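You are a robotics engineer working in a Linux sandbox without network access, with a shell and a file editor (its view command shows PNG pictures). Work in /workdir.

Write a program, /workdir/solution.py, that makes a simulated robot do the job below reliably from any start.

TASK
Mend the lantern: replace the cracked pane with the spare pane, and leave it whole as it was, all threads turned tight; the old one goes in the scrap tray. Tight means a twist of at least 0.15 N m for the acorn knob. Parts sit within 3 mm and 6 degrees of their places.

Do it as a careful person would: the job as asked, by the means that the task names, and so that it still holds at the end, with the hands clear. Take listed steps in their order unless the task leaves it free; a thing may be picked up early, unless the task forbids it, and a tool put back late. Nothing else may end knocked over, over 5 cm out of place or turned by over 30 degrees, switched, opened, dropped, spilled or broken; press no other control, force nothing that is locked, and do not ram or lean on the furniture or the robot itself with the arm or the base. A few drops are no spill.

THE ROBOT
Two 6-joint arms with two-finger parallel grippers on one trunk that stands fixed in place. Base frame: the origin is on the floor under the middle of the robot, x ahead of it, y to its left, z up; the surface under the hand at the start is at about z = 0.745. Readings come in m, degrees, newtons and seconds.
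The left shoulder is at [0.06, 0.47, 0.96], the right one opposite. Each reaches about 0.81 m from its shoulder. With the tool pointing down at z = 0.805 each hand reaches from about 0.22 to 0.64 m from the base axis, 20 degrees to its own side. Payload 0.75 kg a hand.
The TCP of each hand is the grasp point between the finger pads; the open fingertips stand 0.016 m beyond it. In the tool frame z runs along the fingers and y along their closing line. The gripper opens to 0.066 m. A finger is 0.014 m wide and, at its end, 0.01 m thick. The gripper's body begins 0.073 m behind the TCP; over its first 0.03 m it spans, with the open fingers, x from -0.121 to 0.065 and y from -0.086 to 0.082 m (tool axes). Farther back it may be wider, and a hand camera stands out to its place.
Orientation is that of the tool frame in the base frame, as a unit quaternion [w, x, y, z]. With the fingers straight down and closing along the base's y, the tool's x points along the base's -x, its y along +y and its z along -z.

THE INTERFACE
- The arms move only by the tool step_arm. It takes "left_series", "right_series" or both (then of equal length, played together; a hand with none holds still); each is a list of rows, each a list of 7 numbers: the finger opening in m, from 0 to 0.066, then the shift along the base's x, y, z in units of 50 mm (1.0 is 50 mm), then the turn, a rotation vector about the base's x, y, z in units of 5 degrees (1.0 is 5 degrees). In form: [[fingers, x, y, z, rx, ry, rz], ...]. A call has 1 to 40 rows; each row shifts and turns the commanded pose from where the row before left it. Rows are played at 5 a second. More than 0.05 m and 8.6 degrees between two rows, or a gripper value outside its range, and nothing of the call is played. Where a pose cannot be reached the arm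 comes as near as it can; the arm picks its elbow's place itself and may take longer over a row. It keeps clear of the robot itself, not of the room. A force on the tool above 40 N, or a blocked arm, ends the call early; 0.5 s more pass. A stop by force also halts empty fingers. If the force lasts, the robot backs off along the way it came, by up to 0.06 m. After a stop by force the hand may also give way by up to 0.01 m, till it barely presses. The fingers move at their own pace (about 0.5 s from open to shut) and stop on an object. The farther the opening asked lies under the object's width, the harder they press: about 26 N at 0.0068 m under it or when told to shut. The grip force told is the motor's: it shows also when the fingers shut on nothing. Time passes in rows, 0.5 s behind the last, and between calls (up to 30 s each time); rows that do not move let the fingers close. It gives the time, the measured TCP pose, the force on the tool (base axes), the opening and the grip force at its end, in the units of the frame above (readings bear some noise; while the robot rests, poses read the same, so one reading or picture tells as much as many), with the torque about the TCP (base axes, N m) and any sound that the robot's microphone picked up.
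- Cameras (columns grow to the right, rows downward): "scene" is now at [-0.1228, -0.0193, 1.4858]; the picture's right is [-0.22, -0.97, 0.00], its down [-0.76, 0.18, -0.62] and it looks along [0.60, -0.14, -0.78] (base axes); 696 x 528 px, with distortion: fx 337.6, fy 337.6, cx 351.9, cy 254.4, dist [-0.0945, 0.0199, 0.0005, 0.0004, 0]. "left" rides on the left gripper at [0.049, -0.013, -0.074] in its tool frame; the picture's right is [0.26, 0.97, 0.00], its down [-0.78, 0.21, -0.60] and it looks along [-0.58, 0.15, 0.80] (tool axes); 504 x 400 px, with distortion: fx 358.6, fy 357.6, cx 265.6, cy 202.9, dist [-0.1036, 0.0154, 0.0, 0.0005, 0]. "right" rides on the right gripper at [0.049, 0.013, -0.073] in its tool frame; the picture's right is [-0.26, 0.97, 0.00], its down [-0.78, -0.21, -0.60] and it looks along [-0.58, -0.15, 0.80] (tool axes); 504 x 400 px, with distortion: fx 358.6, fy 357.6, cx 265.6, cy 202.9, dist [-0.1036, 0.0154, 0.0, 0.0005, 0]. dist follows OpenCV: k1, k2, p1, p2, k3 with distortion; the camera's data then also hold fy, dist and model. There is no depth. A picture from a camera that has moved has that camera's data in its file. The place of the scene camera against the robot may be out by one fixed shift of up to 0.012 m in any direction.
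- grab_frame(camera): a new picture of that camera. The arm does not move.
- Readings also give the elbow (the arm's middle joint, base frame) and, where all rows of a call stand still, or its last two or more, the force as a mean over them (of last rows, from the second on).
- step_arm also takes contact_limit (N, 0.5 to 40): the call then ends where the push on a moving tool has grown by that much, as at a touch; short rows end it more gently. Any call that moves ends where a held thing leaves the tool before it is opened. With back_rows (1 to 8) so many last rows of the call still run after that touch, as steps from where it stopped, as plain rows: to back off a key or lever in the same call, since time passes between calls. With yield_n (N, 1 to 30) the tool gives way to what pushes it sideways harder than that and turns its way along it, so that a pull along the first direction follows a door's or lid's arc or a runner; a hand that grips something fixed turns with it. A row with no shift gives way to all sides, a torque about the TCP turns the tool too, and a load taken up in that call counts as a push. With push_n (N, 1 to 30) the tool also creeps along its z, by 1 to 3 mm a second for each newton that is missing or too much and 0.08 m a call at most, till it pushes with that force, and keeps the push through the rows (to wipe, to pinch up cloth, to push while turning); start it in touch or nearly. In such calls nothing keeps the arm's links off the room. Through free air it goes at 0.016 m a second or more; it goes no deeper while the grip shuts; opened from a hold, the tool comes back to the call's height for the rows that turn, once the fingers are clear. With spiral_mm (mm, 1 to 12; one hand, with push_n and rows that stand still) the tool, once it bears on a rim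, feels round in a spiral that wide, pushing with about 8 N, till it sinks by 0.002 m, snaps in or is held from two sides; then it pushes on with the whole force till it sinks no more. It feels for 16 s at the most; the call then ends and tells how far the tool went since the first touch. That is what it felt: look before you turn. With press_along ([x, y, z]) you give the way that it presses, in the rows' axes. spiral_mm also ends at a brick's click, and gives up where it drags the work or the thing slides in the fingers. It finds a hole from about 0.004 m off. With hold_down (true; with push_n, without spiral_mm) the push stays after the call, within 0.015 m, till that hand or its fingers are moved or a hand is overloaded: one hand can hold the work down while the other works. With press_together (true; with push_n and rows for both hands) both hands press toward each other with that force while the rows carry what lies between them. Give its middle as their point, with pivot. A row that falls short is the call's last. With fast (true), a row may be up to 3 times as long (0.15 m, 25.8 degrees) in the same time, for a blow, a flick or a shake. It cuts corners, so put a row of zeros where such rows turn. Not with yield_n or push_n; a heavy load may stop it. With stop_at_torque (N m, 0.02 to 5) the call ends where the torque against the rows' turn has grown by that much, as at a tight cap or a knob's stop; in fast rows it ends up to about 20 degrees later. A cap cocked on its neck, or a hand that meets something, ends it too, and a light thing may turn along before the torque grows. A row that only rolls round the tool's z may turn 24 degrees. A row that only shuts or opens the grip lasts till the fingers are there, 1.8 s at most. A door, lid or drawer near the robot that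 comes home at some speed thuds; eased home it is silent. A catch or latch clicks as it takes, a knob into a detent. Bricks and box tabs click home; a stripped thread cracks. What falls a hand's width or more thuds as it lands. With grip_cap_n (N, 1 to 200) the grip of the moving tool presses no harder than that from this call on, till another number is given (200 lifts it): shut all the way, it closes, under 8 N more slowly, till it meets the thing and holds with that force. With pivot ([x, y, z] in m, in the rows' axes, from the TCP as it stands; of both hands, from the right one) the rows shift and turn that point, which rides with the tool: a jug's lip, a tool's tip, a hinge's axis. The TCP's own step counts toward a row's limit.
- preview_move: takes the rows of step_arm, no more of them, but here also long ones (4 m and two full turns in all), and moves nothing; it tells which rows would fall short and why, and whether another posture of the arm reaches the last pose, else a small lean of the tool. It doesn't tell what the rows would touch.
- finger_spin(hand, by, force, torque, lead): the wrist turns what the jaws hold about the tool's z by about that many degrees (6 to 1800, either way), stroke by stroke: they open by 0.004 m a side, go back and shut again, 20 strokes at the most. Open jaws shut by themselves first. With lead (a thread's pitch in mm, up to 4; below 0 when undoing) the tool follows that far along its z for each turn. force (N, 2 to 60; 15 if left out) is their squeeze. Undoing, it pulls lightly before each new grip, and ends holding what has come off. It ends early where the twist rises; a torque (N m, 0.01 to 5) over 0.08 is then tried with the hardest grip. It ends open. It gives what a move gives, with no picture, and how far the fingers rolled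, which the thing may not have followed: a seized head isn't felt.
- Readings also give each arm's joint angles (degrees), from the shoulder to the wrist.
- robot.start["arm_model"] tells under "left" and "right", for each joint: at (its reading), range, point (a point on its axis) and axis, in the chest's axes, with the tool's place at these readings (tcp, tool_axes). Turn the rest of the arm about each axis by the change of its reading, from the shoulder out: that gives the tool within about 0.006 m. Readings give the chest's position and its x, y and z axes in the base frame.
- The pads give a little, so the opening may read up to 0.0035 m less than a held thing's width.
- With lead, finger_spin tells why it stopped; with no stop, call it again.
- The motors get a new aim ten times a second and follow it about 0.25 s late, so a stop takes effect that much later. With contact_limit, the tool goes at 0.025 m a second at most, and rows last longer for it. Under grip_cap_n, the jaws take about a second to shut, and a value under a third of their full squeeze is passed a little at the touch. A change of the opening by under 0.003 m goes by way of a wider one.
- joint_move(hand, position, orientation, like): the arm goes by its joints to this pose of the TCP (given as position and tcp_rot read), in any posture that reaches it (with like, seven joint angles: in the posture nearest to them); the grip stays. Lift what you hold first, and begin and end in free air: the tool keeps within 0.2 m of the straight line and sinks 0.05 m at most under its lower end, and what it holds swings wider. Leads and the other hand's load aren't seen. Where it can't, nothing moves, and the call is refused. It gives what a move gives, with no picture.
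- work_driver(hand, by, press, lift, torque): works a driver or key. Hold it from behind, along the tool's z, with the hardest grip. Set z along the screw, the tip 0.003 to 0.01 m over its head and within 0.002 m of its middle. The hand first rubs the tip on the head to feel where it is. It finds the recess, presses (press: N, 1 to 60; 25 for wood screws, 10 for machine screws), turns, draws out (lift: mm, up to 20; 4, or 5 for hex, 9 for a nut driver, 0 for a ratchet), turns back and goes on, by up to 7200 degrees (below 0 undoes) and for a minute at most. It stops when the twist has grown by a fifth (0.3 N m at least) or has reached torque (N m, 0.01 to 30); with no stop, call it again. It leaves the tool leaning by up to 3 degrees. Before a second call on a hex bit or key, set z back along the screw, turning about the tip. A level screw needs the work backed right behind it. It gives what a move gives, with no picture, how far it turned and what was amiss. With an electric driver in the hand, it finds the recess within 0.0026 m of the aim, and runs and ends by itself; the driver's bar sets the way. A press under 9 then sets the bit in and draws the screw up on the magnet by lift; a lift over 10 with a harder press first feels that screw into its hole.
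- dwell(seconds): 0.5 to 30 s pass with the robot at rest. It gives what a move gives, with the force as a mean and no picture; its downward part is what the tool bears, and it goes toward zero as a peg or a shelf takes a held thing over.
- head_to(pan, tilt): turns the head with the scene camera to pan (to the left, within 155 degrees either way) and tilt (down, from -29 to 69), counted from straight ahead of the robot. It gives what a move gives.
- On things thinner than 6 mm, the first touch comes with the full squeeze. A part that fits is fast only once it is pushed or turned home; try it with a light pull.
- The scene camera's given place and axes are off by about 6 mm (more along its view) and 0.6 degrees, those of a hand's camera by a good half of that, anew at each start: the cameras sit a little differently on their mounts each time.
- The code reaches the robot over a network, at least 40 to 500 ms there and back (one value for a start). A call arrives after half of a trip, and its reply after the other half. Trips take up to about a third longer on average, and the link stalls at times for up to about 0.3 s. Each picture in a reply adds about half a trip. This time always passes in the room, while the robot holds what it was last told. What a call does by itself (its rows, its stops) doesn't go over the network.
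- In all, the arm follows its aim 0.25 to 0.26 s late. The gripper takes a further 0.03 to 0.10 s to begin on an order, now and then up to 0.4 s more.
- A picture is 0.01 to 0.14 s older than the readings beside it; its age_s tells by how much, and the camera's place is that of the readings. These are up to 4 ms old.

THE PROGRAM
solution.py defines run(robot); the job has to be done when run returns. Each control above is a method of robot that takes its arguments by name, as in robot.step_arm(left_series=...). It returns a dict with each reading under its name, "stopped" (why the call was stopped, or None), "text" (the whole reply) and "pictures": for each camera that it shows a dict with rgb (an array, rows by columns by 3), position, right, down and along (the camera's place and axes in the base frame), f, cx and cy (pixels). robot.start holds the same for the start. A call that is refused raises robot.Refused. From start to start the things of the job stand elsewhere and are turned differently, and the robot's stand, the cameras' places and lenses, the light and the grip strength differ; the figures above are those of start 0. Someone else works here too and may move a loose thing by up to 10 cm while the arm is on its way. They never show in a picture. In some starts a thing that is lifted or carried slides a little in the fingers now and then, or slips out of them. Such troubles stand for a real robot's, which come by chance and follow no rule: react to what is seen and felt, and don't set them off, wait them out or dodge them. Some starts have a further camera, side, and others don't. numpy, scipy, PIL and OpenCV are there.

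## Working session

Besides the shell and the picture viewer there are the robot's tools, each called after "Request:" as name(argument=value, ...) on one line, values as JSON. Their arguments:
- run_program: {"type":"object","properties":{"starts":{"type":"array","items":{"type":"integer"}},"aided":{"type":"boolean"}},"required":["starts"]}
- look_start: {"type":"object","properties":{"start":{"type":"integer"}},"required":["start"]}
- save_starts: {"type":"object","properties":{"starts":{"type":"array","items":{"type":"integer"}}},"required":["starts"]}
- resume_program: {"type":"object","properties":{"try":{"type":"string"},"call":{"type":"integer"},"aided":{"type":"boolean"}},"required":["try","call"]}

Start 0 reads:
t: 0.0
left_position: [0.2939, 0.1972, 1.1353]
left_tcp_rot: [-0.005, 0.002, 1.0, 0.004]
left_ft_force: [-0.1, -0.6, 0.0]
left_ft_torque: [-0.02, -0.04, -0.02]
left_grip_width: 0.066
left_grip_force: 0.1
left_joint angles: [49.4, 2.5, 0.0, 72.5, 0.1, 105.9, 49.2]
left_elbow: [0.1077, 0.4174, 1.2582]
right_position: [0.3319, -0.119, 1.0109]
right_tcp_rot: [-0.005, -0.003, 1.0, -0.006]
right_ft_force: [-0.6, -0.2, -0.1]
right_ft_torque: [0.01, 0.0, 0.02]
right_grip_width: 0.0657
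right_grip_force: 0.1
right_joint angles: [52.2, 17.7, 0.0, 75.7, 0.1, 87.7, 51.9]
right_elbow: [0.151, -0.3521, 1.2284]
chest position: [0.0001, 0.0, 0.9597]
chest axes: [[1.0, 0.0, 0.0], [0.0, 1.0, 0.0], [0.0, 0.0, 1.0]]
head pan, tilt: [-12.9, 51.7]
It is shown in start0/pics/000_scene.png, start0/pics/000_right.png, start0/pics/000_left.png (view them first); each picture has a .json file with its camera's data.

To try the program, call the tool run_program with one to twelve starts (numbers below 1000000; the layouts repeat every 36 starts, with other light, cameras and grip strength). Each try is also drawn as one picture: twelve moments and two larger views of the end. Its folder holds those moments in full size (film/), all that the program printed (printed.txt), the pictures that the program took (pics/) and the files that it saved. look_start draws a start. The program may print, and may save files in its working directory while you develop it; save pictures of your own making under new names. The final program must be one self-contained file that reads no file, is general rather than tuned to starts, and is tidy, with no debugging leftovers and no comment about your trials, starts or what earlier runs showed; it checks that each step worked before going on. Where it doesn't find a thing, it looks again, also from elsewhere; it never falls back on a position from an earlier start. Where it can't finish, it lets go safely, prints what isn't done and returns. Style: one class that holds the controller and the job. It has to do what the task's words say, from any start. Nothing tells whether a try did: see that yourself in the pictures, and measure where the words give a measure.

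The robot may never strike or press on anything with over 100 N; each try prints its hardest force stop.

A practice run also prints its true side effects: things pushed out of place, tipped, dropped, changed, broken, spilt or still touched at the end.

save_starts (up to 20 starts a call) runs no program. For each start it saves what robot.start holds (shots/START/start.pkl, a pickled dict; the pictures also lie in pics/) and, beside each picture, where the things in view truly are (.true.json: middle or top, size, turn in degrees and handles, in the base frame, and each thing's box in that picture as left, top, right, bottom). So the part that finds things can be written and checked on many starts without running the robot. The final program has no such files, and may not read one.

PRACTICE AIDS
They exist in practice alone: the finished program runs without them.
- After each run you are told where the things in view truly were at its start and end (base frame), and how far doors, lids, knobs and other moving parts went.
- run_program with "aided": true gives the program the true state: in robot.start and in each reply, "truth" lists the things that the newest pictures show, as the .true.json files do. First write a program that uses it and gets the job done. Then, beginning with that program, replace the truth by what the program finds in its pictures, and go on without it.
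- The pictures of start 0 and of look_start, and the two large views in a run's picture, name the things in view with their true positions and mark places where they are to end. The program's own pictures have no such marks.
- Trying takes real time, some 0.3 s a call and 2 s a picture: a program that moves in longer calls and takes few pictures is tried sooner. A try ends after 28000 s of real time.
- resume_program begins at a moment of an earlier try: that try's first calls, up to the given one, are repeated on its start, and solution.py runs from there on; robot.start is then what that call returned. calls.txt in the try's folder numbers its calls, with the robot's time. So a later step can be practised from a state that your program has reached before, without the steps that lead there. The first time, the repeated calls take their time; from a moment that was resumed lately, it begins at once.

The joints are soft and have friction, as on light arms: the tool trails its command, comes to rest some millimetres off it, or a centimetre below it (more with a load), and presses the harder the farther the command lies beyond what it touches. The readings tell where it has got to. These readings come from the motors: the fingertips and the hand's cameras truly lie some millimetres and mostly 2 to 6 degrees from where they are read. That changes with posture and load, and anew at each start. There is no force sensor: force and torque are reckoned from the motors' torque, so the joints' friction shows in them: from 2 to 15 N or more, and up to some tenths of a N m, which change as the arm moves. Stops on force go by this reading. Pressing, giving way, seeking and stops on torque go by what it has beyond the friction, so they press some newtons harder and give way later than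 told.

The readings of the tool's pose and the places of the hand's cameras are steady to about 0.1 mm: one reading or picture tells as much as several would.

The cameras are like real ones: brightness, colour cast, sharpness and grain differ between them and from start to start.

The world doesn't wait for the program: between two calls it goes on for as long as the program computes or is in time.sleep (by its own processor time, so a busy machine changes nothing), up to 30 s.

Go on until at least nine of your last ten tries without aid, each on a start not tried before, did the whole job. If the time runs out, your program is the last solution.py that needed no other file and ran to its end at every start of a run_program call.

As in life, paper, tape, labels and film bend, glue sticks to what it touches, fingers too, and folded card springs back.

```bash
cd /workdir; ls -laR . | head -50; cat start0/pics/*.json; nproc; free -g; python3 -V
```

```text
.:
total 16
drwxr-xr-x  4 agent agent 4096 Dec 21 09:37 .
drwxr-xr-x 22 root  root  4096 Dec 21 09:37 ..
drwxr-xr-x  2 agent agent 4096 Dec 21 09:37 pics
drwxr-xr-x  3 agent agent 4096 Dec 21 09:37 start0

./pics:
total 8
drwxr-xr-x 2 agent agent 4096 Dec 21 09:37 .
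drwxr-xr-x 4 agent agent 4096 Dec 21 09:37 ..

./start0:
total 12
drwxr-xr-x 3 agent agent 4096 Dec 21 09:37 .
drwxr-xr-x 4 agent agent 4096 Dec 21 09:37 ..
drwxr-xr-x 2 agent agent 4096 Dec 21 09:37 pics

./start0/pics:
total 920
drwxr-xr-x 2 agent agent   4096 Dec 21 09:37 .
drwxr-xr-x 3 agent agent   4096 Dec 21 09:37 ..
-rw-r--r-- 1 agent agent    272 Jan  1  1970 000_left.json
-rw-r--r-- 1 agent agent 238528 Jan  1  1970 000_left.png
-rw-r--r-- 1 agent agent    274 Jan  1  1970 000_right.json
-rw-r--r-- 1 agent agent 249784 Jan  1  1970 000_right.png
-rw-r--r-- 1 agent agent    278 Jan  1  1970 000_scene.json
-rw-r--r-- 1 agent agent 429109 Jan  1  1970 000_scene.png
{"position": [0.2457, 0.1838, 1.2081], "right": [-0.2532, 0.9674, 0.0113], "down": [0.7821, 0.1978, 0.591], "along": [0.5694, 0.1584, -0.8066], "f": 358.6, "cx": 265.6, "cy": 202.9, "fy": 357.6, "dist": [-0.1036, 0.0154, 0.0, 0.0005, 0], "model": "radial", "age_s": 0.089}{"position": [0.2849, -0.1051, 1.0846], "right": [0.251, 0.9679, -0.0149], "down": [0.7825, -0.1938, 0.5918], "along": [0.5699, -0.1601, -0.806], "f": 358.6, "cx": 265.6, "cy": 202.9, "fy": 357.6, "dist": [-0.1036, 0.0154, 0.0, 0.0005, 0], "model": "radial", "age_s": 0.077}{"position": [-0.1228, -0.0193, 1.4858], "right": [-0.224, -0.9746, 0.0], "down": [-0.7648, 0.1758, -0.6199], "along": [0.6041, -0.1389, -0.7847], "f": 337.6, "cx": 351.9, "cy": 254.4, "fy": 337.6, "dist": [-0.0945, 0.0199, 0.0005, 0.0004, 0], "model": "radial", "age_s": 0.101}2
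               total        used        free      shared  buff/cache   available
Mem:               3           0           3           0           0           3
Swap:              0           0           0
Python 3.13.15
```

View /workdir/start0/pics/000_scene.png

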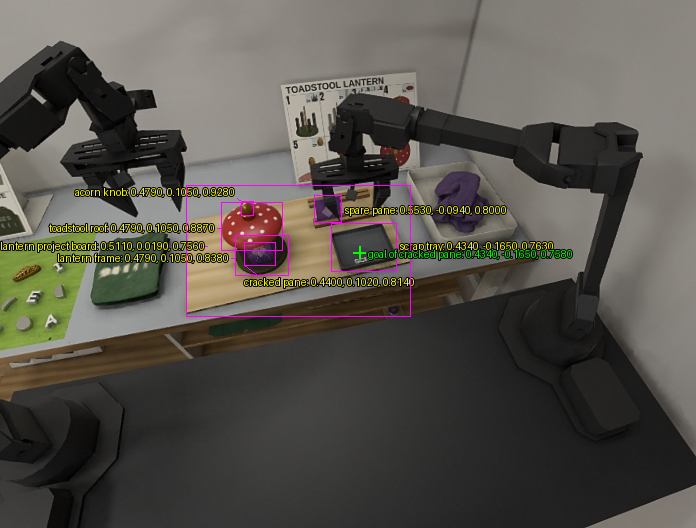

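View /workdir/start0/pics/000_right.png

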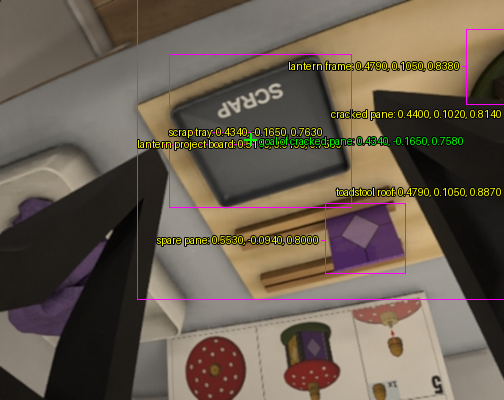

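View /workdir/start0/pics/000_left.png

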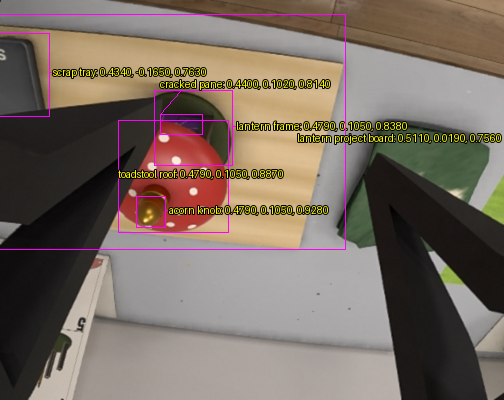

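Request:
save_starts(starts=[0,1,2,3,4,5,6,7,8,9,10,11,12,13,14,15,16,17,18,19])

```text
shots/0: start.pkl, pics/000_scene.true.json, pics/000_right.true.json, pics/000_left.true.json
shots/1: start.pkl, pics/000_scene.true.json, pics/000_right.true.json, pics/000_left.true.json, pics/000_side.true.json
shots/2: start.pkl, pics/000_scene.true.json, pics/000_right.true.json, pics/000_left.true.json, pics/000_side.true.json
shots/3: start.pkl, pics/000_scene.true.json, pics/000_right.true.json, pics/000_left.true.json, pics/000_side.true.json
shots/4: start.pkl, pics/000_scene.true.json, pics/000_right.true.json, pics/000_left.true.json, pics/000_side.true.json
shots/5: start.pkl, pics/000_scene.true.json, pics/000_right.true.json, pics/000_left.true.json, pics/000_side.true.json
shots/6: start.pkl, pics/000_scene.true.json, pics/000_right.true.json, pics/000_left.true.json, pics/000_side.true.json
shots/7: start.pkl, pics/000_scene.true.json, pics/000_right.true.json, pics/000_left.true.json, pics/000_side.true.json
shots/8: start.pkl, pics/000_scene.true.json, pics/000_right.true.json, pics/000_left.true.json, pics/000_side.true.json
shots/9: start.pkl, pics/000_scene.true.json, pics/000_right.true.json, pics/000_left.true.json, pics/000_side.true.json
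shots/10: start.pkl, pics/000_scene.true.json, pics/000_right.true.json, pics/000_left.true.json, pics/000_side.true.json
shots/11: start.pkl, pics/000_scene.true.json, pics/000_right.true.json, pics/000_left.true.json, pics/000_side.true.json
shots/12: start.pkl, pics/000_scene.true.json, pics/000_right.true.json, pics/000_left.true.json, pics/000_side.true.json
shots/13: start.pkl, pics/000_scene.true.json, pics/000_right.true.json, pics/000_left.true.json, pics/000_side.true.json
shots/14: start.pkl, pics/000_scene.true.json, pics/000_right.true.json, pics/000_left.true.json, pics/000_side.true.json
shots/15: start.pkl, pics/000_scene.true.json, pics/000_right.true.json, pics/000_left.true.json, pics/000_side.true.json
shots/16: start.pkl, pics/000_scene.true.json, pics/000_right.true.json, pics/000_left.true.json, pics/000_side.true.json
shots/17: start.pkl, pics/000_scene.true.json, pics/000_right.true.json, pics/000_left.true.json, pics/000_side.true.json
shots/18: start.pkl, pics/000_scene.true.json, pics/000_right.true.json, pics/000_left.true.json, pics/000_side.true.json
shots/19: start.pkl, pics/000_scene.true.json, pics/000_right.true.json, pics/000_left.true.json
```

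Request:
look_start(start=1)

```text
t: 0.0
left_position: [0.2666, 0.1124, 1.0763]
left_tcp_rot: [-0.003, 0.002, 1.0, 0.007]
left_ft_force: [-0.1, 0.7, -0.5]
left_ft_torque: [-0.05, -0.01, 0.0]
left_grip_width: 0.0658
left_grip_force: 0.1
left_joint angles: [60.0, 11.4, 0.0, 72.1, 0.0, 97.4, 59.8]
left_elbow: [0.1187, 0.3683, 1.241]
right_position: [0.2695, -0.1026, 1.0791]
right_tcp_rot: [-0.003, -0.002, 1.0, -0.005]
right_ft_force: [-0.5, 0.2, 0.5]
right_ft_torque: [0.01, 0.01, -0.02]
right_grip_width: 0.0662
right_grip_force: 0.1
right_joint angles: [60.3, 13.5, 0.0, 68.6, 0.0, 98.6, 60.1]
right_elbow: [0.1244, -0.3565, 1.2377]
chest position: [0.0, -0.0, 0.9598]
chest axes: [[1.0, 0.0, 0.0], [0.0, 1.0, 0.0], [0.0, 0.0, 1.0]]
pictures: runs/002_start1/pics/000_scene.png, runs/002_start1/pics/000_right.png, runs/002_start1/pics/000_left.png, runs/002_start1/pics/000_side.png
```

```bash
cd /workdir; ls shots/0 shots/0/pics; cat shots/0/pics/000_scene.true.json; echo; cat shots/1/pics/000_side.true.json; python3 -c "
import pickle
d=pickle.load(open('shots/0/start.pkl','rb'))
for k,v in d.items():
    if k=='pictures':
        for c,p in v.items(): print(c,{a:(b if a!='rgb' else b.shape) for a,b in p.items()})
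    else: print(k,repr(v))
"; pip list 2>/dev/null
```

```text
shots/0:
pics
start.pkl

shots/0/pics:
000_left.json
000_left.png
000_left.true.json
000_right.json
000_right.png
000_right.true.json
000_scene.json
000_scene.png
000_scene.true.json
{"time_s": 0.0, "things": [{"name": "lantern frame", "centre": [0.479, 0.105, 0.838], "size": [0.14, 0.14, 0.169], "yaw": -86.0, "tilt": 0, "foot_top_z": [0.754, 0.923], "box": [235, 235, 288, 275]}, {"name": "spare pane", "centre": [0.553, -0.094, 0.8], "size": [0.07, 0.003, 0.092], "yaw": -87.0, "tilt": 2, "foot_top_z": [0.754, 0.846], "box": [314, 195, 341, 222]}, {"name": "toadstool roof", "centre": [0.479, 0.105, 0.887], "size": [0.15, 0.146, 0.05], "yaw": -86.0, "tilt": 0, "foot_top_z": [0.862, 0.912], "box": [221, 202, 282, 250]}, {"name": "acorn knob", "centre": [0.479, 0.105, 0.928], "size": [0.026, 0.026, 0.033], "yaw": -86.0, "tilt": 0, "foot_top_z": [0.912, 0.945], "box": [241, 201, 253, 215]}, {"name": "cracked pane", "centre": [0.44, 0.102, 0.814], "size": [0.07, 0.003, 0.092], "yaw": -86.0, "tilt": 0, "foot_top_z": [0.768, 0.86], "box": [244, 242, 275, 265]}, {"name": "scrap tray", "top": [0.434, -0.165, 0.758], "size": [0.14, 0.116], "yaw": -87.0}, {"name": "scrap tray", "centre": [0.434, -0.165, 0.763], "size": [0.15, 0.125, 0.018], "yaw": -87.0, "tilt": 0, "foot_top_z": [0.754, 0.772], "box": [331, 223, 396, 271]}, {"name": "lantern project board", "centre": [0.511, 0.019, 0.756], "size": [0.58, 0.32, 0.023], "yaw": -87.0, "tilt": 0, "foot_top_z": [0.745, 0.768], "box": [186, 185, 410, 316]}]}
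{"time_s": 0.0, "things": [{"name": "lantern frame", "centre": [0.412, 0.039, 0.838], "size": [0.14, 0.14, 0.169], "yaw": -89.0, "tilt": 0, "foot_top_z": [0.754, 0.923], "box": [209, 314, 336, 427]}, {"name": "spare pane", "centre": [0.451, -0.131, 0.8], "size": [0.07, 0.003, 0.092], "yaw": -92.0, "tilt": 2, "foot_top_z": [0.754, 0.846], "box": [326, 271, 361, 338]}, {"name": "blue pane", "centre": [0.411, 0.078, 0.814], "size": [0.07, 0.003, 0.092], "yaw": -179.0, "tilt": 0, "foot_top_z": [0.768, 0.86], "box": [222, 328, 265, 404]}, {"name": "toadstool roof", "centre": [0.412, 0.039, 0.887], "size": [0.15, 0.146, 0.05], "yaw": -89.0, "tilt": 0, "foot_top_z": [0.862, 0.912], "box": [198, 261, 338, 331]}, {"name": "acorn knob", "centre": [0.412, 0.039, 0.928], "size": [0.026, 0.026, 0.033], "yaw": -89.0, "tilt": 0, "foot_top_z": [0.912, 0.945], "box": [254, 233, 279, 266]}, {"name": "cracked pane", "centre": [0.373, 0.038, 0.814], "size": [0.07, 0.003, 0.092], "yaw": -89.0, "tilt": 0, "foot_top_z": [0.768, 0.86], "box": [280, 320, 320, 402]}, {"name": "scrap tray", "top": [0.347, -0.134, 0.758], "size": [0.14, 0.116], "yaw": -95.0}, {"name": "scrap tray", "centre": [0.347, -0.134, 0.763], "size": [0.15, 0.125, 0.018], "yaw": -95.0, "tilt": 0, "foot_top_z": [0.754, 0.772], "box": [334, 318, 476, 388]}, {"name": "lantern project board", "centre": [0.418, -0.015, 0.756], "size": [0.58, 0.32, 0.023], "yaw": -92.0, "tilt": 0, "foot_top_z": [0.745, 0.768], "box": [99, 292, 519, 480]}]}stopped None
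text 't: 0.0\nleft_position: [0.2939, 0.1972, 1.1353]\nleft_tcp_rot: [-0.005, 0.002, 1.0, 0.004]\nleft_ft_force: [-0.1, -0.6, 0.0]\nleft_ft_torque: [-0.02, -0.04, -0.02]\nleft_grip_width: 0.066\nleft_grip_force: 0.1\nleft_joint angles: [49.4, 2.5, 0.0, 72.5, 0.1, 105.9, 49.2]\nleft_elbow: [0.1077, 0.4174, 1.2582]\nright_position: [0.3319, -0.119, 1.0109]\nright_tcp_rot: [-0.005, -0.003, 1.0, -0.006]\nright_ft_force: [-0.6, -0.2, -0.1]\nright_ft_torque: [0.01, 0.0, 0.02]\nright_grip_width: 0.0657\nright_grip_force: 0.1\nright_joint angles: [52.2, 17.7, 0.0, 75.7, 0.1, 87.7, 51.9]\nright_elbow: [0.151, -0.3521, 1.2284]\nchest position: [0.0001, 0.0, 0.9597]\nchest axes: [[1.0, 0.0, 0.0], [0.0, 1.0, 0.0], [0.0, 0.0, 1.0]]\nhead pan, tilt: [-12.9, 51.7]'
t 0.0
left_position [0.2939, 0.1972, 1.1353]
left_tcp_rot [-0.005, 0.002, 1.0, 0.004]
left_ft_force [-0.1, -0.6, 0.0]
left_ft_torque [-0.02, -0.04, -0.02]
left_grip_width 0.066
left_grip_force 0.1
left_joint angles [49.4, 2.5, 0.0, 72.5, 0.1, 105.9, 49.2]
left_elbow [0.1077, 0.4174, 1.2582]
right_position [0.3319, -0.119, 1.0109]
right_tcp_rot [-0.005, -0.003, 1.0, -0.006]
right_ft_force [-0.6, -0.2, -0.1]
right_ft_torque [0.01, 0.0, 0.02]
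right_grip_width 0.0657
right_grip_force 0.1
right_joint angles [52.2, 17.7, 0.0, 75.7, 0.1, 87.7, 51.9]
right_elbow [0.151, -0.3521, 1.2284]
chest position [0.0001, 0.0, 0.9597]
chest axes [[1.0, 0.0, 0.0], [0.0, 1.0, 0.0], [0.0, 0.0, 1.0]]
head pan, tilt [-12.9, 51.7]
scene {'position': array([-0.1228, -0.0193,  1.4858]), 'right': array([-0.224 , -0.9746,  0.    ]), 'down': array([-0.7648,  0.1758, -0.6199]), 'along': array([ 0.6041, -0.1389, -0.7847]), 'f': 337.6, 'cx': 351.9, 'cy': 254.4, 'fy': 337.6, 'dist': array([-0.0945,  0.0199,  0.0005,  0.0004,  0.    ]), 'model': 'radial', 'age_s': 0.101, 'rgb': (528, 696, 3)}
right {'position': array([ 0.2849, -0.1051,  1.0846]), 'right': array([ 0.251 ,  0.9679, -0.0149]), 'down': array([ 0.7825, -0.1938,  0.5918]), 'along': array([ 0.5699, -0.1601, -0.806 ]), 'f': 358.6, 'cx': 265.6, 'cy': 202.9, 'fy': 357.6, 'dist': array([-0.1036,  0.0154,  0.    ,  0.0005,  0.    ]), 'model': 'radial', 'age_s': 0.077, 'rgb': (400, 504, 3)}
left {'position': array([0.2457, 0.1838, 1.2081]), 'right': array([-0.2532,  0.9674,  0.0113]), 'down': array([0.7821, 0.1978, 0.591 ]), 'along': array([ 0.5694,  0.1584, -0.8066]), 'f': 358.6, 'cx': 265.6, 'cy': 202.9, 'fy': 357.6, 'dist': array([-0.1036,  0.0154,  0.    ,  0.0005,  0.    ]), 'model': 'radial', 'age_s': 0.089, 'rgb': (400, 504, 3)}
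arm_model {'left': {'at': [49.35, 2.49, 0.0, 72.48, 0.15, 105.87, 49.18], 'range': [[-175.0, 175.0], [-104.0, 70.0], [0.0, 0.0], [2.0, 178.0], [-175.0, 175.0], [-105.0, 126.0], [-175.0, 175.0]], 'point': [[0.06, 0.47, -0.0481], [0.06, 0.47, 0.0], [0.06, 0.47, 0.0], [0.1073, 0.415, 0.2971], [0.2331, 0.2684, 0.349], [0.296, 0.1951, 0.3749], [0.2948, 0.1961, 0.2702]], 'axis': [[0.0, 0.0, -1.0], [0.7587, 0.6514, 0.0], [0.0, 0.0, 0.0], [0.7587, 0.6514, 0.0], [-0.6292, 0.7328, -0.2593], [0.7591, 0.6509, -0.0025], [0.0115, -0.0095, 0.9999]], 'slides': [False, False, False, False, False, False, False], 'tcp': [0.2938, 0.197, 0.1752], 'tool_axes': [[-0.9999, 0.0029, 0.0107], [0.003, 1.0, 0.0095], [-0.0107, 0.0095, -0.9999]]}, 'right': {'at': [52.24, 17.65, 0.0, 75.65, 0.06, 87.67, 51.89], 'range': [[-175.0, 175.0], [-104.0, 70.0], [0.0, 0.0], [2.0, 178.0], [-175.0, 175.0], [-105.0, 126.0], [-175.0, 175.0]], 'point': [[0.06, -0.47, -0.048], [0.06, -0.47, 0.0], [0.06, -0.47, 0.0], [0.1505, -0.3532, 0.2678], [0.2727, -0.1954, 0.2563], [0.3339, -0.1165, 0.2505], [0.3327, -0.1178, 0.1458]], 'axis': [[0.0, 0.0, 1.0], [-0.7905, 0.6124, 0.0], [0.0, 0.0, 0.0], [-0.7905, 0.6124, 0.0], [0.6114, 0.7892, -0.0576], [-0.7905, 0.6125, 0.0011], [-0.0112, -0.0127, -0.9999]], 'slides': [False, False, False, False, False, False, False], 'tcp': [0.3317, -0.119, 0.0508], 'tool_axes': [[-0.9999, -0.0051, 0.0105], [-0.0053, 0.9999, -0.0127], [-0.0105, -0.0127, -0.9999]]}}
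```

View /workdir/runs/002_start1/pics/000_scene.png

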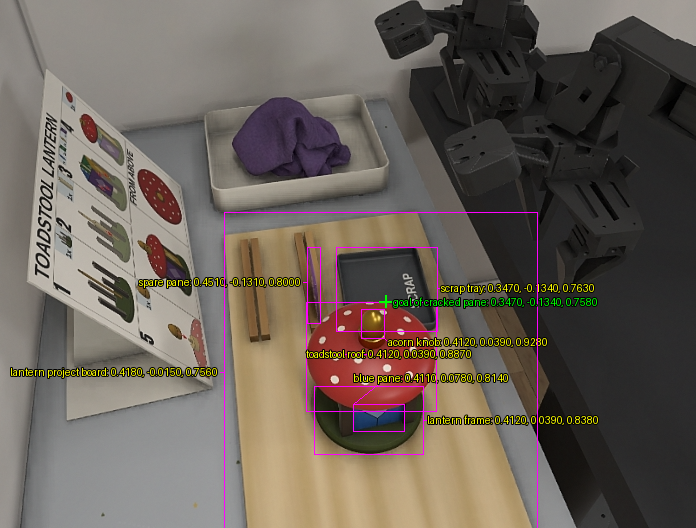

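View /workdir/shots/1/pics/000_side.png

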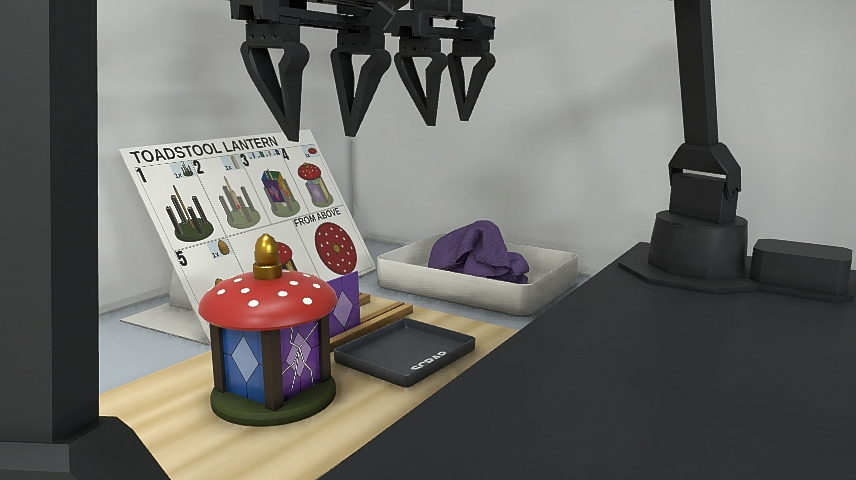

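Request:
save_starts(starts=[20,21,22,23,24,25,26,27,28,29,30,31,32,33,34,35,36,37,38,39])

```text
shots/20: start.pkl, pics/000_scene.true.json, pics/000_right.true.json, pics/000_left.true.json, pics/000_side.true.json
shots/21: start.pkl, pics/000_scene.true.json, pics/000_right.true.json, pics/000_left.true.json, pics/000_side.true.json
shots/22: start.pkl, pics/000_scene.true.json, pics/000_right.true.json, pics/000_left.true.json, pics/000_side.true.json
shots/23: start.pkl, pics/000_scene.true.json, pics/000_right.true.json, pics/000_left.true.json, pics/000_side.true.json
shots/24: start.pkl, pics/000_scene.true.json, pics/000_right.true.json, pics/000_left.true.json, pics/000_side.true.json
shots/25: start.pkl, pics/000_scene.true.json, pics/000_right.true.json, pics/000_left.true.json, pics/000_side.true.json
shots/26: start.pkl, pics/000_scene.true.json, pics/000_right.true.json, pics/000_left.true.json, pics/000_side.true.json
shots/27: start.pkl, pics/000_scene.true.json, pics/000_right.true.json, pics/000_left.true.json, pics/000_side.true.json
shots/28: start.pkl, pics/000_scene.true.json, pics/000_right.true.json, pics/000_left.true.json
shots/29: start.pkl, pics/000_scene.true.json, pics/000_right.true.json, pics/000_left.true.json, pics/000_side.true.json
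shots/30: start.pkl, pics/000_scene.true.json, pics/000_right.true.json, pics/000_left.true.json, pics/000_side.true.json
shots/31: start.pkl, pics/000_scene.true.json, pics/000_right.true.json, pics/000_left.true.json, pics/000_side.true.json
shots/32: start.pkl, pics/000_scene.true.json, pics/000_right.true.json, pics/000_left.true.json, pics/000_side.true.json
shots/33: start.pkl, pics/000_scene.true.json, pics/000_right.true.json, pics/000_left.true.json, pics/000_side.true.json
shots/34: start.pkl, pics/000_scene.true.json, pics/000_right.true.json, pics/000_left.true.json, pics/000_side.true.json
shots/35: start.pkl, pics/000_scene.true.json, pics/000_right.true.json, pics/000_left.true.json, pics/000_side.true.json
shots/36: start.pkl, pics/000_scene.true.json, pics/000_right.true.json, pics/000_left.true.json
shots/37: start.pkl, pics/000_scene.true.json, pics/000_right.true.json, pics/000_left.true.json, pics/000_side.true.json
shots/38: start.pkl, pics/000_scene.true.json, pics/000_right.true.json, pics/000_left.true.json, pics/000_side.true.json
shots/39: start.pkl, pics/000_scene.true.json, pics/000_right.true.json, pics/000_left.true.json, pics/000_side.true.json
```

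```bash
cd /workdir; mkdir -p dev; cat > dev/tab.py <<'E'
import pickle,json,glob,numpy as np
np.set_printoptions(precision=3,suppress=True)
for s in range(40):
    d=pickle.load(open(f'shots/{s}/start.pkl','rb'))
    T={}
    for f in glob.glob(f'shots/{s}/pics/*.true.json'):
        for t in json.load(open(f))['things']:
            if 'centre' in t: T[t['name']]=t
    print(s,'scene',d['pictures']['scene']['position'],d['pictures']['scene']['rgb'].shape,round(d['pictures']['scene']['f']),'side' in d['pictures'] and d['pictures']['side']['position'],d.get('head pan, tilt'),d['chest position'],d['arm_model']['left']['point'][1], d['pictures']['left']['rgb'].shape,d['pictures']['left']['f'])
    print('    ',' | '.join(f"{n} {t['centre']} {t['yaw']}" for n,t in sorted(T.items()) if n not in('toadstool roof','acorn knob')))
E
python3 dev/tab.py
```

```text
0 scene [-0.123 -0.019  1.486] (528, 696, 3) 338 False [-12.9, 51.7] [0.0001, 0.0, 0.9597] [0.06, 0.47, 0.0] (400, 504, 3) 358.6
     cracked pane [0.44, 0.102, 0.814] -86.0 | lantern frame [0.479, 0.105, 0.838] -86.0 | lantern project board [0.511, 0.019, 0.756] -87.0 | scrap tray [0.434, -0.165, 0.763] -87.0 | spare pane [0.553, -0.094, 0.8] -87.0
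1 scene [0.532 0.467 1.509] (528, 696, 3) 662 [-0.11   0.534  1.121] None [0.0, -0.0, 0.9598] [0.06, 0.47, 0.0] (400, 504, 3) 358.6
     blue pane [0.411, 0.078, 0.814] -179.0 | cracked pane [0.373, 0.038, 0.814] -89.0 | lantern frame [0.412, 0.039, 0.838] -89.0 | lantern project board [0.418, -0.015, 0.756] -92.0 | scrap tray [0.347, -0.134, 0.763] -95.0 | spare pane [0.451, -0.131, 0.8] -92.0
2 scene [0.597 0.509 1.473] (528, 696, 3) 662 [ 0.209 -0.1    1.797] None [-0.0, 0.0001, 0.9601] [0.06, 0.47, 0.0] (400, 504, 3) 358.6
     blue pane [0.438, 0.12, 0.814] 173.0 | cracked pane [0.395, 0.086, 0.814] -97.0 | folded green t-shirt [0.417, 0.36, 0.755] -91.0 | lantern frame [0.434, 0.081, 0.838] -97.0 | lantern project board [0.411, -0.075, 0.756] -94.0 | scrap tray [0.346, -0.202, 0.763] -91.0 | spare pane [0.44, -0.192, 0.8] -94.0
3 scene [-0.123 -0.006  1.483] (528, 696, 3) 366 [0.137 1.046 1.252] [-3.9, 53.4] [-0.0001, -0.0, 0.96] [0.06, 0.47, 0.0] (400, 504, 3) 358.6
     blue pane [0.487, 0.102, 0.814] 153.0 | cracked pane [0.435, 0.084, 0.814] -117.0 | lantern frame [0.47, 0.067, 0.838] -117.0 | lantern project board [0.411, 0.011, 0.756] -88.0 | scrap tray [0.333, -0.172, 0.763] -88.0 | spare pane [0.452, -0.102, 0.8] -88.0 | yellow pane [0.452, 0.032, 0.814] -27.0
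4 scene [-0.111  0.005  1.5  ] (528, 696, 3) 389 [0.06  1.103 1.384] [3.3, 42.5] [0.0, 0.0001, 0.9599] [0.06, 0.47, 0.0] (400, 504, 3) 358.6
     blue pane [0.463, 0.096, 0.814] 173.0 | cracked pane [0.419, 0.063, 0.814] -97.0 | half moon [0.422, 0.603, 0.751] -65.0 | lantern frame [0.458, 0.058, 0.838] -97.0 | lantern project board [0.466, -0.053, 0.756] -94.0 | scrap tray [0.368, -0.227, 0.763] -94.0 | sign letter a [0.337, 0.597, 0.751] -70.0 | sign letter i [0.512, 0.63, 0.751] -55.0 | spare pane [0.494, -0.171, 0.8] -94.0 | yellow pane [0.453, 0.019, 0.814] -7.0
5 scene [-0.122 -0.005  1.484] (528, 696, 3) 346 [0.256 1.05  1.258] [-3.4, 52.8] [-0.0001, -0.0001, 0.9601] [0.06, 0.47, 0.0] (400, 504, 3) 358.6
     blue pane [0.431, 0.081, 0.814] 127.0 | cracked pane [0.376, 0.089, 0.814] -143.0 | folded green t-shirt [0.467, 0.459, 0.755] -91.0 | lantern frame [0.4, 0.058, 0.838] -143.0 | lantern project board [0.469, -0.004, 0.756] -95.0 | scrap tray [0.367, -0.175, 0.763] -95.0 | spare pane [0.494, -0.122, 0.8] -95.0 | yellow pane [0.368, 0.034, 0.814] -53.0
6 scene [0.15  0.848 1.643] (528, 696, 3) 662 [ 0.222 -0.175  1.777] None [-0.0, 0.0001, 0.9598] [0.06, 0.47, 0.0] (400, 504, 3) 358.6Traceback (most recent call last):
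  File "/workdir/dev/tab.py", line 10, in <module>
    print('    ',' | '.join(f"{n} {t['centre']} {t['yaw']}" for n,t in sorted(T.items()) if n not in('toadstool roof','acorn knob')))
                 ~~~~~~~~~~^^^^^^^^^^^^^^^^^^^^^^^^^^^^^^^^^^^^^^^^^^^^^^^^^^^^^^^^^^^^^^^^^^^^^^^^^^^^^^^^^^^^^^^^^^^^^^^^^^^^^^^^^
  File "/workdir/dev/tab.py", line 10, in <genexpr>
    print('    ',' | '.join(f"{n} {t['centre']} {t['yaw']}" for n,t in sorted(T.items()) if n not in('toadstool roof','acorn knob')))
                                                 ~^^^^^^^
KeyError: 'yaw'
```

```bash
cd /workdir; cat > dev/tab.py <<'E'
import pickle,json,glob,numpy as np
np.set_printoptions(precision=2,suppress=True)
for s in range(40):
    d=pickle.load(open(f'shots/{s}/start.pkl','rb'))
    T={}
    for f in glob.glob(f'shots/{s}/pics/*.true.json'):
        for t in json.load(open(f))['things']:
            if 'centre' in t: T[t['name']]=t
    print(s,'sc',d['pictures']['scene']['position'],round(d['pictures']['scene']['f']),'head' if d.get('head pan, tilt') else '-',end=' ')
    print(' '.join(f"{n[:9]} {T[n]['centre'][:2]} {T[n].get('yaw'):.0f}" if n in T else n+' ?' for n in ['lantern frame','cracked pane','spare pane','scrap tray','lantern project board']), T['lantern frame']['foot_top_z'][0])
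E
python3 dev/tab.py
cat > dev/sheet.py <<'E'
import sys,cv2,numpy as np
def sheet(files,out,cols=4,w=500,labels=None):
    ims=[]
    for i,f in enumerate(files):
        im=cv2.imread(f) if isinstance(f,str) else f
        if im is None: continue
        im=cv2.resize(im,(w,int(im.shape[0]*w/im.shape[1])),interpolation=cv2.INTER_AREA if im.shape[1]>w else cv2.INTER_CUBIC)
        if labels: cv2.putText(im,str(labels[i]),(4,16),0,0.55,(0,255,255),2)
        ims.append(im)
    h=max(i.shape[0] for i in ims)
    ims=[np.pad(i,((0,h-i.shape[0]),(0,0),(0,0))) for i in ims]
    while len(ims)%cols: ims.append(np.zeros_like(ims[0]))
    cv2.imwrite(out,np.vstack([np.hstack(ims[i:i+cols]) for i in range(0,len(ims),cols)]))
if __name__=='__main__':
    import os
    fs=sys.argv[4:]
    sheet(fs,sys.argv[1],int(sys.argv[2]),int(sys.argv[3]),['/'.join(f.split('/')[-3::2])[-30:] for f in fs])
E
python3 dev/sheet.py dev/a.png 4 480 shots/{2,3,4,5,6,7,8,9,10,11,12,13}/pics/000_scene.png
```

```text
0 sc [-0.12 -0.02  1.49] 338 head lantern f [0.479, 0.105] -86 cracked p [0.44, 0.102] -86 spare pan [0.553, -0.094] -87 scrap tra [0.434, -0.165] -87 lantern p [0.511, 0.019] -87 0.754
1 sc [0.53 0.47 1.51] 662 - lantern f [0.412, 0.039] -89 cracked p [0.373, 0.038] -89 spare pan [0.451, -0.131] -92 scrap tra [0.347, -0.134] -95 lantern p [0.418, -0.015] -92 0.754
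2 sc [0.6  0.51 1.47] 662 - lantern f [0.434, 0.081] -97 cracked p [0.395, 0.086] -97 spare pan [0.44, -0.192] -94 scrap tra [0.346, -0.202] -91 lantern p [0.411, -0.075] -94 0.754
3 sc [-0.12 -0.01  1.48] 366 head lantern f [0.47, 0.067] -117 cracked p [0.435, 0.084] -117 spare pan [0.452, -0.102] -88 scrap tra [0.333, -0.172] -88 lantern p [0.411, 0.011] -88 0.754
4 sc [-0.11  0.01  1.5 ] 389 head lantern f [0.458, 0.058] -97 cracked p [0.419, 0.063] -97 spare pan [0.494, -0.171] -94 scrap tra [0.368, -0.227] -94 lantern p [0.466, -0.053] -94 0.754
5 sc [-0.12 -0.01  1.48] 346 head lantern f [0.4, 0.058] -143 cracked p [0.376, 0.089] -143 spare pan [0.494, -0.122] -95 scrap tra [0.367, -0.175] -95 lantern p [0.469, -0.004] -95 0.754
6 sc [0.15 0.85 1.64] 662 - lantern f [0.387, 0.032] -83 cracked pane ? spare pan [0.501, -0.101] -87 scrap tra [0.383, -0.172] -87 lantern p [0.459, 0.012] -87 0.754
7 sc [0.08 0.8  1.59] 662 - lantern f [0.43, 0.029] -56 cracked p [0.398, 0.007] -56 spare pan [0.556, -0.107] -86 scrap tra [0.44, -0.181] -86 lantern p [0.511, 0.004] -86 0.754
8 sc [-0.15  0.48  1.11] 662 - lantern f [0.419, 0.02] -108 cracked p [0.382, 0.032] -108 spare pan [0.491, -0.198] -88 scrap tra [0.372, -0.268] -88 lantern p [0.45, -0.085] -88 0.754
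9 sc [-0.08  0.51  1.22] 662 - lantern f [0.411, 0.006] -120 cracked p [0.377, 0.026] -120 spare pan [0.502, -0.144] -87 scrap tra [0.384, -0.216] -87 lantern p [0.46, -0.031] -87 0.754
10 sc [-0.12  0.01  1.49] 340 head lantern f [0.402, 0.143] -96 cracked p [0.363, 0.147] -96 spare pan [0.452, -0.08] -90 scrap tra [0.33, -0.146] -90 lantern p [0.414, 0.035] -90 0.754
11 sc [0.59 0.53 1.41] 662 - lantern f [0.357, 0.031] -51 cracked p [0.326, 0.007] -51 spare pan [0.44, -0.167] -88 scrap tra [0.32, -0.236] -88 lantern p [0.4, -0.054] -88 0.754
12 sc [-0.12 -0.03  1.49] 320 head lantern f [0.347, 0.011] -97 cracked p [0.308, 0.016] -97 spare pan [0.446, -0.101] -93 scrap tra [0.321, -0.159] -93 lantern p [0.416, 0.015] -93 0.754
13 sc [-0.06  0.47  1.41] 662 - lantern f [0.431, 0.054] -84 cracked p [0.392, 0.05] -84 spare pan [0.501, -0.158] -92 scrap tra [0.378, -0.219] -92 lantern p [0.469, -0.042] -92 0.754
14 sc [0.73 0.51 1.45] 662 - lantern f [0.419, 0.078] -61 cracked p [0.385, 0.059] -61 spare pan [0.492, -0.172] -90 scrap tra [0.374, -0.128] -170 lantern p [0.456, -0.057] -90 0.754
15 sc [-0.6   0.9   1.84] 662 - lantern f [0.434, 0.069] -115 cracked p [0.398, 0.085] -115 spare pan [0.444, -0.12] -91 scrap tra [0.321, -0.183] -91 lantern p [0.409, -0.005] -91 0.754
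16 sc [-0.13  0.02  1.48] 386 head lantern f [0.484, 0.137] -71 cracked p [0.447, 0.124] -71 spare pan [0.504, -0.105] -90 scrap tra [0.382, -0.17] -90 lantern p [0.467, 0.01] -90 0.754
17 sc [-0.05  0.44  2.3 ] 662 - lantern f [0.527, 0.117] -61 cracked pane ? spare pan [0.506, -0.162] -86 scrap tra [0.389, -0.235] -86 lantern p [0.462, -0.05] -86 0.754
18 sc [-0.13 -0.01  1.48] 357 head lantern f [0.445, 0.092] -115 cracked p [0.41, 0.109] -115 spare pan [0.485, -0.168] -89 scrap tra [0.365, -0.236] -89 lantern p [0.446, -0.054] -89 0.754
19 sc [0.16 0.73 1.18] 662 - lantern f [0.374, 0.109] -62 cracked p [0.339, 0.091] -62 spare pan [0.444, -0.133] -90 scrap tra [0.347, -0.142] 80 lantern p [0.408, -0.018] -90 0.754
20 sc [0.22 0.64 1.89] 662 - lantern f [0.428, 0.07] -79 cracked p [0.389, 0.063] -79 spare pan [0.477, -0.131] -90 scrap tra [0.355, -0.195] -90 lantern p [0.441, -0.016] -90 0.754
21 sc [-0.23  0.55  1.19] 662 - lantern f [0.416, 0.096] -101 cracked p [0.377, 0.103] -101 spare pan [0.45, -0.127] -93 scrap tra [0.325, -0.185] -93 lantern p [0.42, -0.01] -93 0.754
22 sc [-0.5   0.64  1.35] 662 - lantern f [0.358, 0.068] -68 cracked p [0.322, 0.054] -68 spare pan [0.452, -0.097] -87 scrap tra [0.334, -0.169] -87 lantern p [0.409, 0.016] -87 0.754
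23 sc [-0.43  1.35  1.49] 662 - lantern f [0.434, 0.129] -115 cracked p [0.399, 0.146] -115 spare pan [0.439, -0.099] -90 scrap tra [0.317, -0.164] -90 lantern p [0.402, 0.016] -90 0.754
24 sc [-0.09  0.39  1.47] 662 - lantern f [0.384, 0.058] -103 cracked p [0.346, 0.067] -103 spare pan [0.452, -0.109] -89 scrap tra [0.332, -0.176] -89 lantern p [0.414, 0.005] -89 0.754
25 sc [0.62 0.2  1.61] 657 - lantern f [0.358, -0.122] -94 cracked p [0.319, -0.119] -94 spare pan [0.448, -0.224] -92 scrap tra [0.324, -0.285] -92 lantern p [0.415, -0.108] -92 0.754
26 sc [-0.04  2.26  2.25] 662 - lantern f [0.452, 0.1] -133 cracked p [0.423, 0.126] -133 spare pan [0.531, -0.12] -92 scrap tra [0.408, -0.181] -92 lantern p [0.498, -0.004] -92 0.754
27 sc [-0.21  0.47  1.16] 662 - lantern f [0.467, 0.061] -76 cracked p [0.429, 0.051] -76 spare pan [0.501, -0.136] -90 scrap tra [0.379, -0.201] -90 lantern p [0.465, -0.021] -90 0.754
28 sc [-0.12  0.    1.49] 313 head lantern f [0.429, 0.072] -99 cracked p [0.391, 0.078] -99 spare pan [0.448, -0.137] -89 scrap tra [0.345, -0.153] -176 lantern p [0.41, -0.023] -89 0.754
29 sc [-0.19  0.53  1.23] 662 - lantern f [0.446, 0.074] -110 cracked p [0.41, 0.087] -110 spare pan [0.445, -0.195] -89 scrap tra [0.349, -0.224] 94 lantern p [0.407, -0.08] -89 0.754
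30 sc [0.42 0.72 1.91] 662 - lantern f [0.526, 0.151] -56 cracked p [0.493, 0.129] -56 spare pan [0.554, -0.105] -90 scrap tra [0.436, -0.075] -55 lantern p [0.517, 0.01] -90 0.754
31 sc [0.07 1.06 1.14] 662 - lantern f [0.455, 0.079] -83 cracked p [0.417, 0.074] -83 spare pan [0.493, -0.141] -95 scrap tra [0.366, -0.195] -95 lantern p [0.466, -0.023] -95 0.754
32 sc [-0.13 -0.01  1.48] 400 head lantern f [0.435, 0.092] -133 cracked p [0.406, 0.119] -133 spare pan [0.479, -0.133] -90 scrap tra [0.357, -0.197] -90 lantern p [0.443, -0.018] -90 0.754
33 sc [-0.47  0.64  1.42] 662 - lantern f [0.507, 0.106] -106 cracked p [0.469, 0.117] -106 spare pan [0.484, -0.16] -92 scrap tra [0.361, -0.112] 160 lantern p [0.451, -0.044] -92 0.754
34 sc [0.23 0.72 1.19] 662 - lantern f [0.417, 0.099] -139 cracked p [0.391, 0.128] -139 spare pan [0.498, -0.145] -93 scrap tra [0.373, -0.203] -93 lantern p [0.468, -0.028] -93 0.754
35 sc [-0.34  0.54  2.21] 662 - lantern f [0.36, -0.001] -46 cracked pane ? spare pan [0.458, -0.182] -88 scrap tra [0.355, -0.201] 8 lantern p [0.418, -0.068] -88 0.754
36 sc [-0.13  0.02  1.48] 391 head lantern f [0.479, 0.105] -86 cracked p [0.44, 0.103] -86 spare pan [0.553, -0.094] -87 scrap tra [0.434, -0.165] -87 lantern p [0.511, 0.019] -87 0.754
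37 sc [-0.12  0.56  1.11] 662 - lantern f [0.412, 0.039] -89 cracked p [0.373, 0.038] -89 spare pan [0.451, -0.131] -92 scrap tra [0.347, -0.134] -95 lantern p [0.418, -0.015] -92 0.754
38 sc [-0.13  0.02  1.47] 333 head lantern f [0.434, 0.081] -97 cracked p [0.395, 0.086] -97 spare pan [0.44, -0.192] -94 scrap tra [0.346, -0.202] -92 lantern p [0.411, -0.075] -94 0.754
39 sc [-0.12  0.01  1.48] 405 head lantern f [0.47, 0.067] -117 cracked p [0.435, 0.084] -117 spare pan [0.452, -0.102] -88 scrap tra [0.333, -0.172] -88 lantern p [0.411, 0.011] -88 0.754
```

View /workdir/dev/a.png

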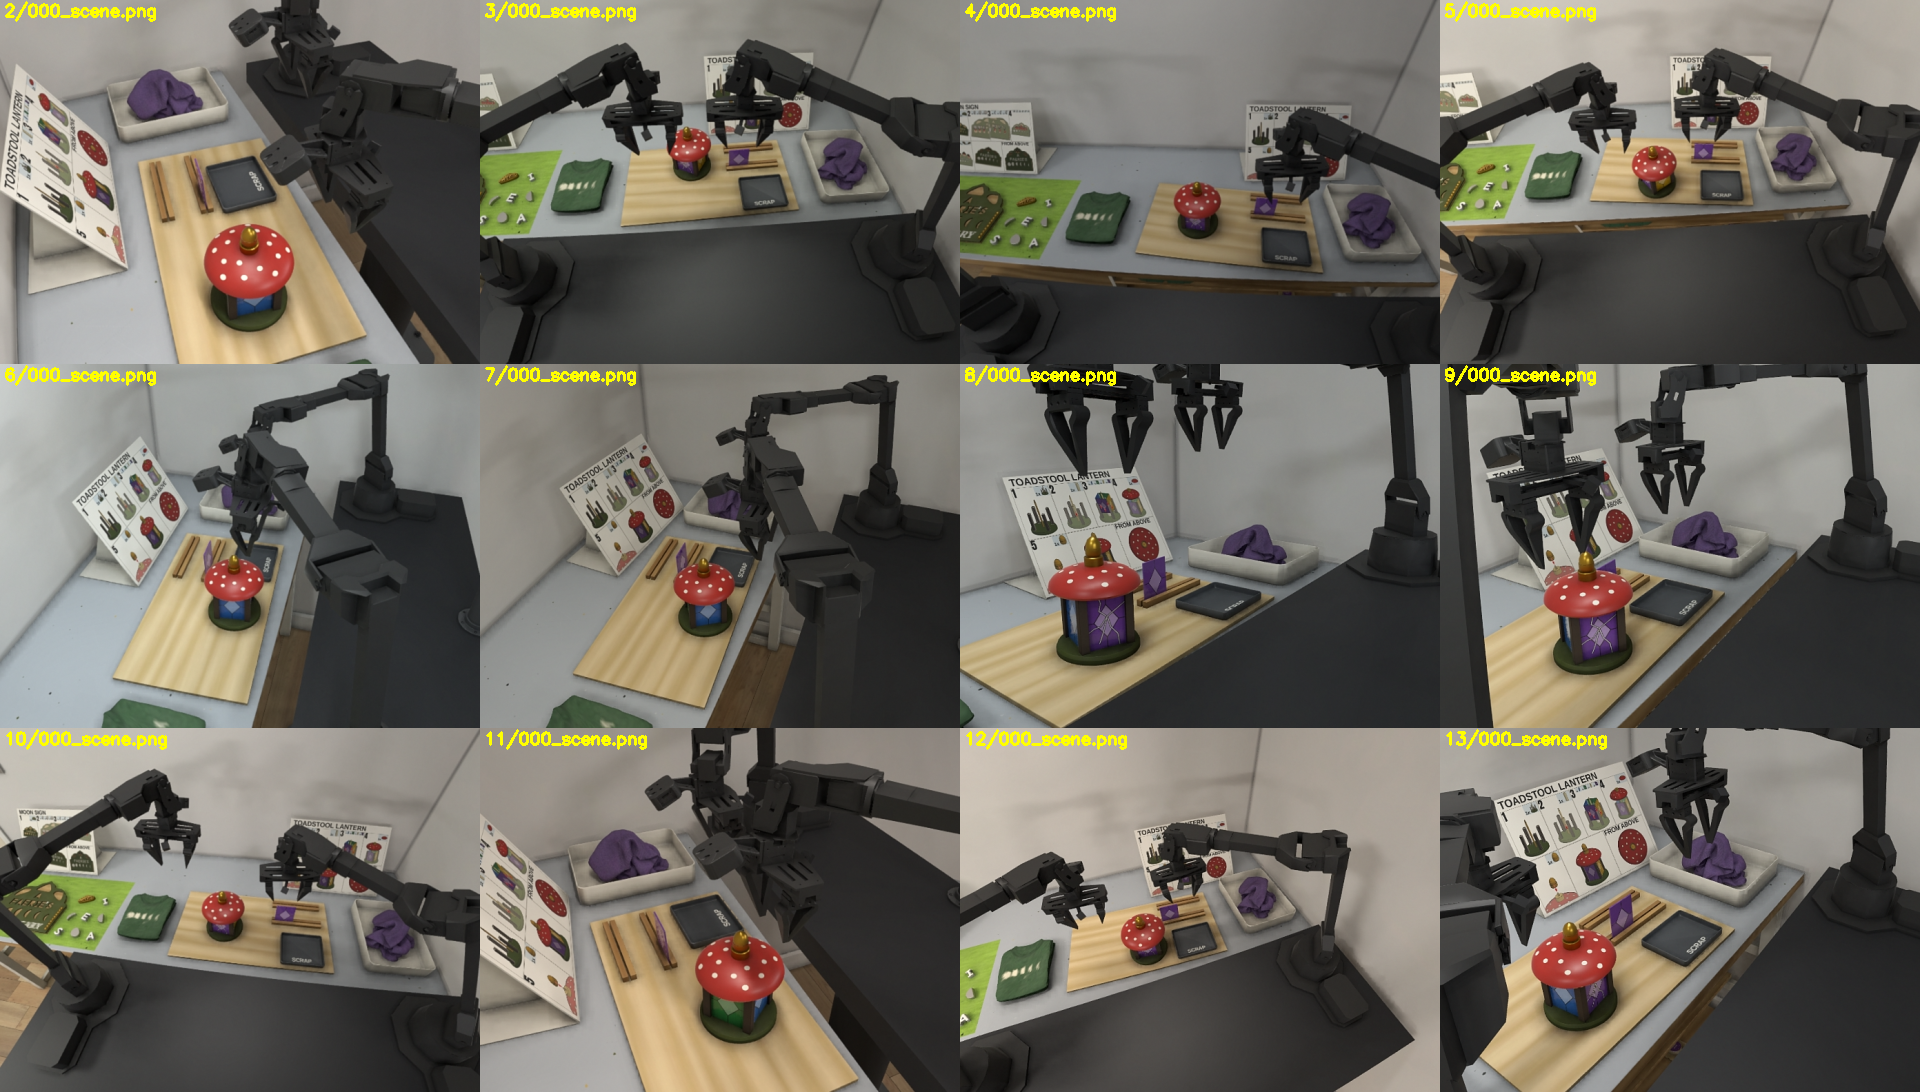

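```bash
cd /workdir; cat > dev/crop.py <<'E'
import sys,cv2
f,out=sys.argv[1:3]; x0,y0,x1,y1,s=map(int,sys.argv[3:8])
im=cv2.imread(f)[y0:y1,x0:x1]
cv2.imwrite(out,cv2.resize(im,None,fx=s,fy=s,interpolation=cv2.INTER_CUBIC))
E
python3 dev/crop.py shots/1/pics/000_side.png dev/a.png 110 120 490 440 4
python3 dev/sheet.py dev/b.png 3 640 shots/{2,3,4,6,8,9,10,11,13,14,20,21}/pics/000_side.png
```

```text
(no output)
```

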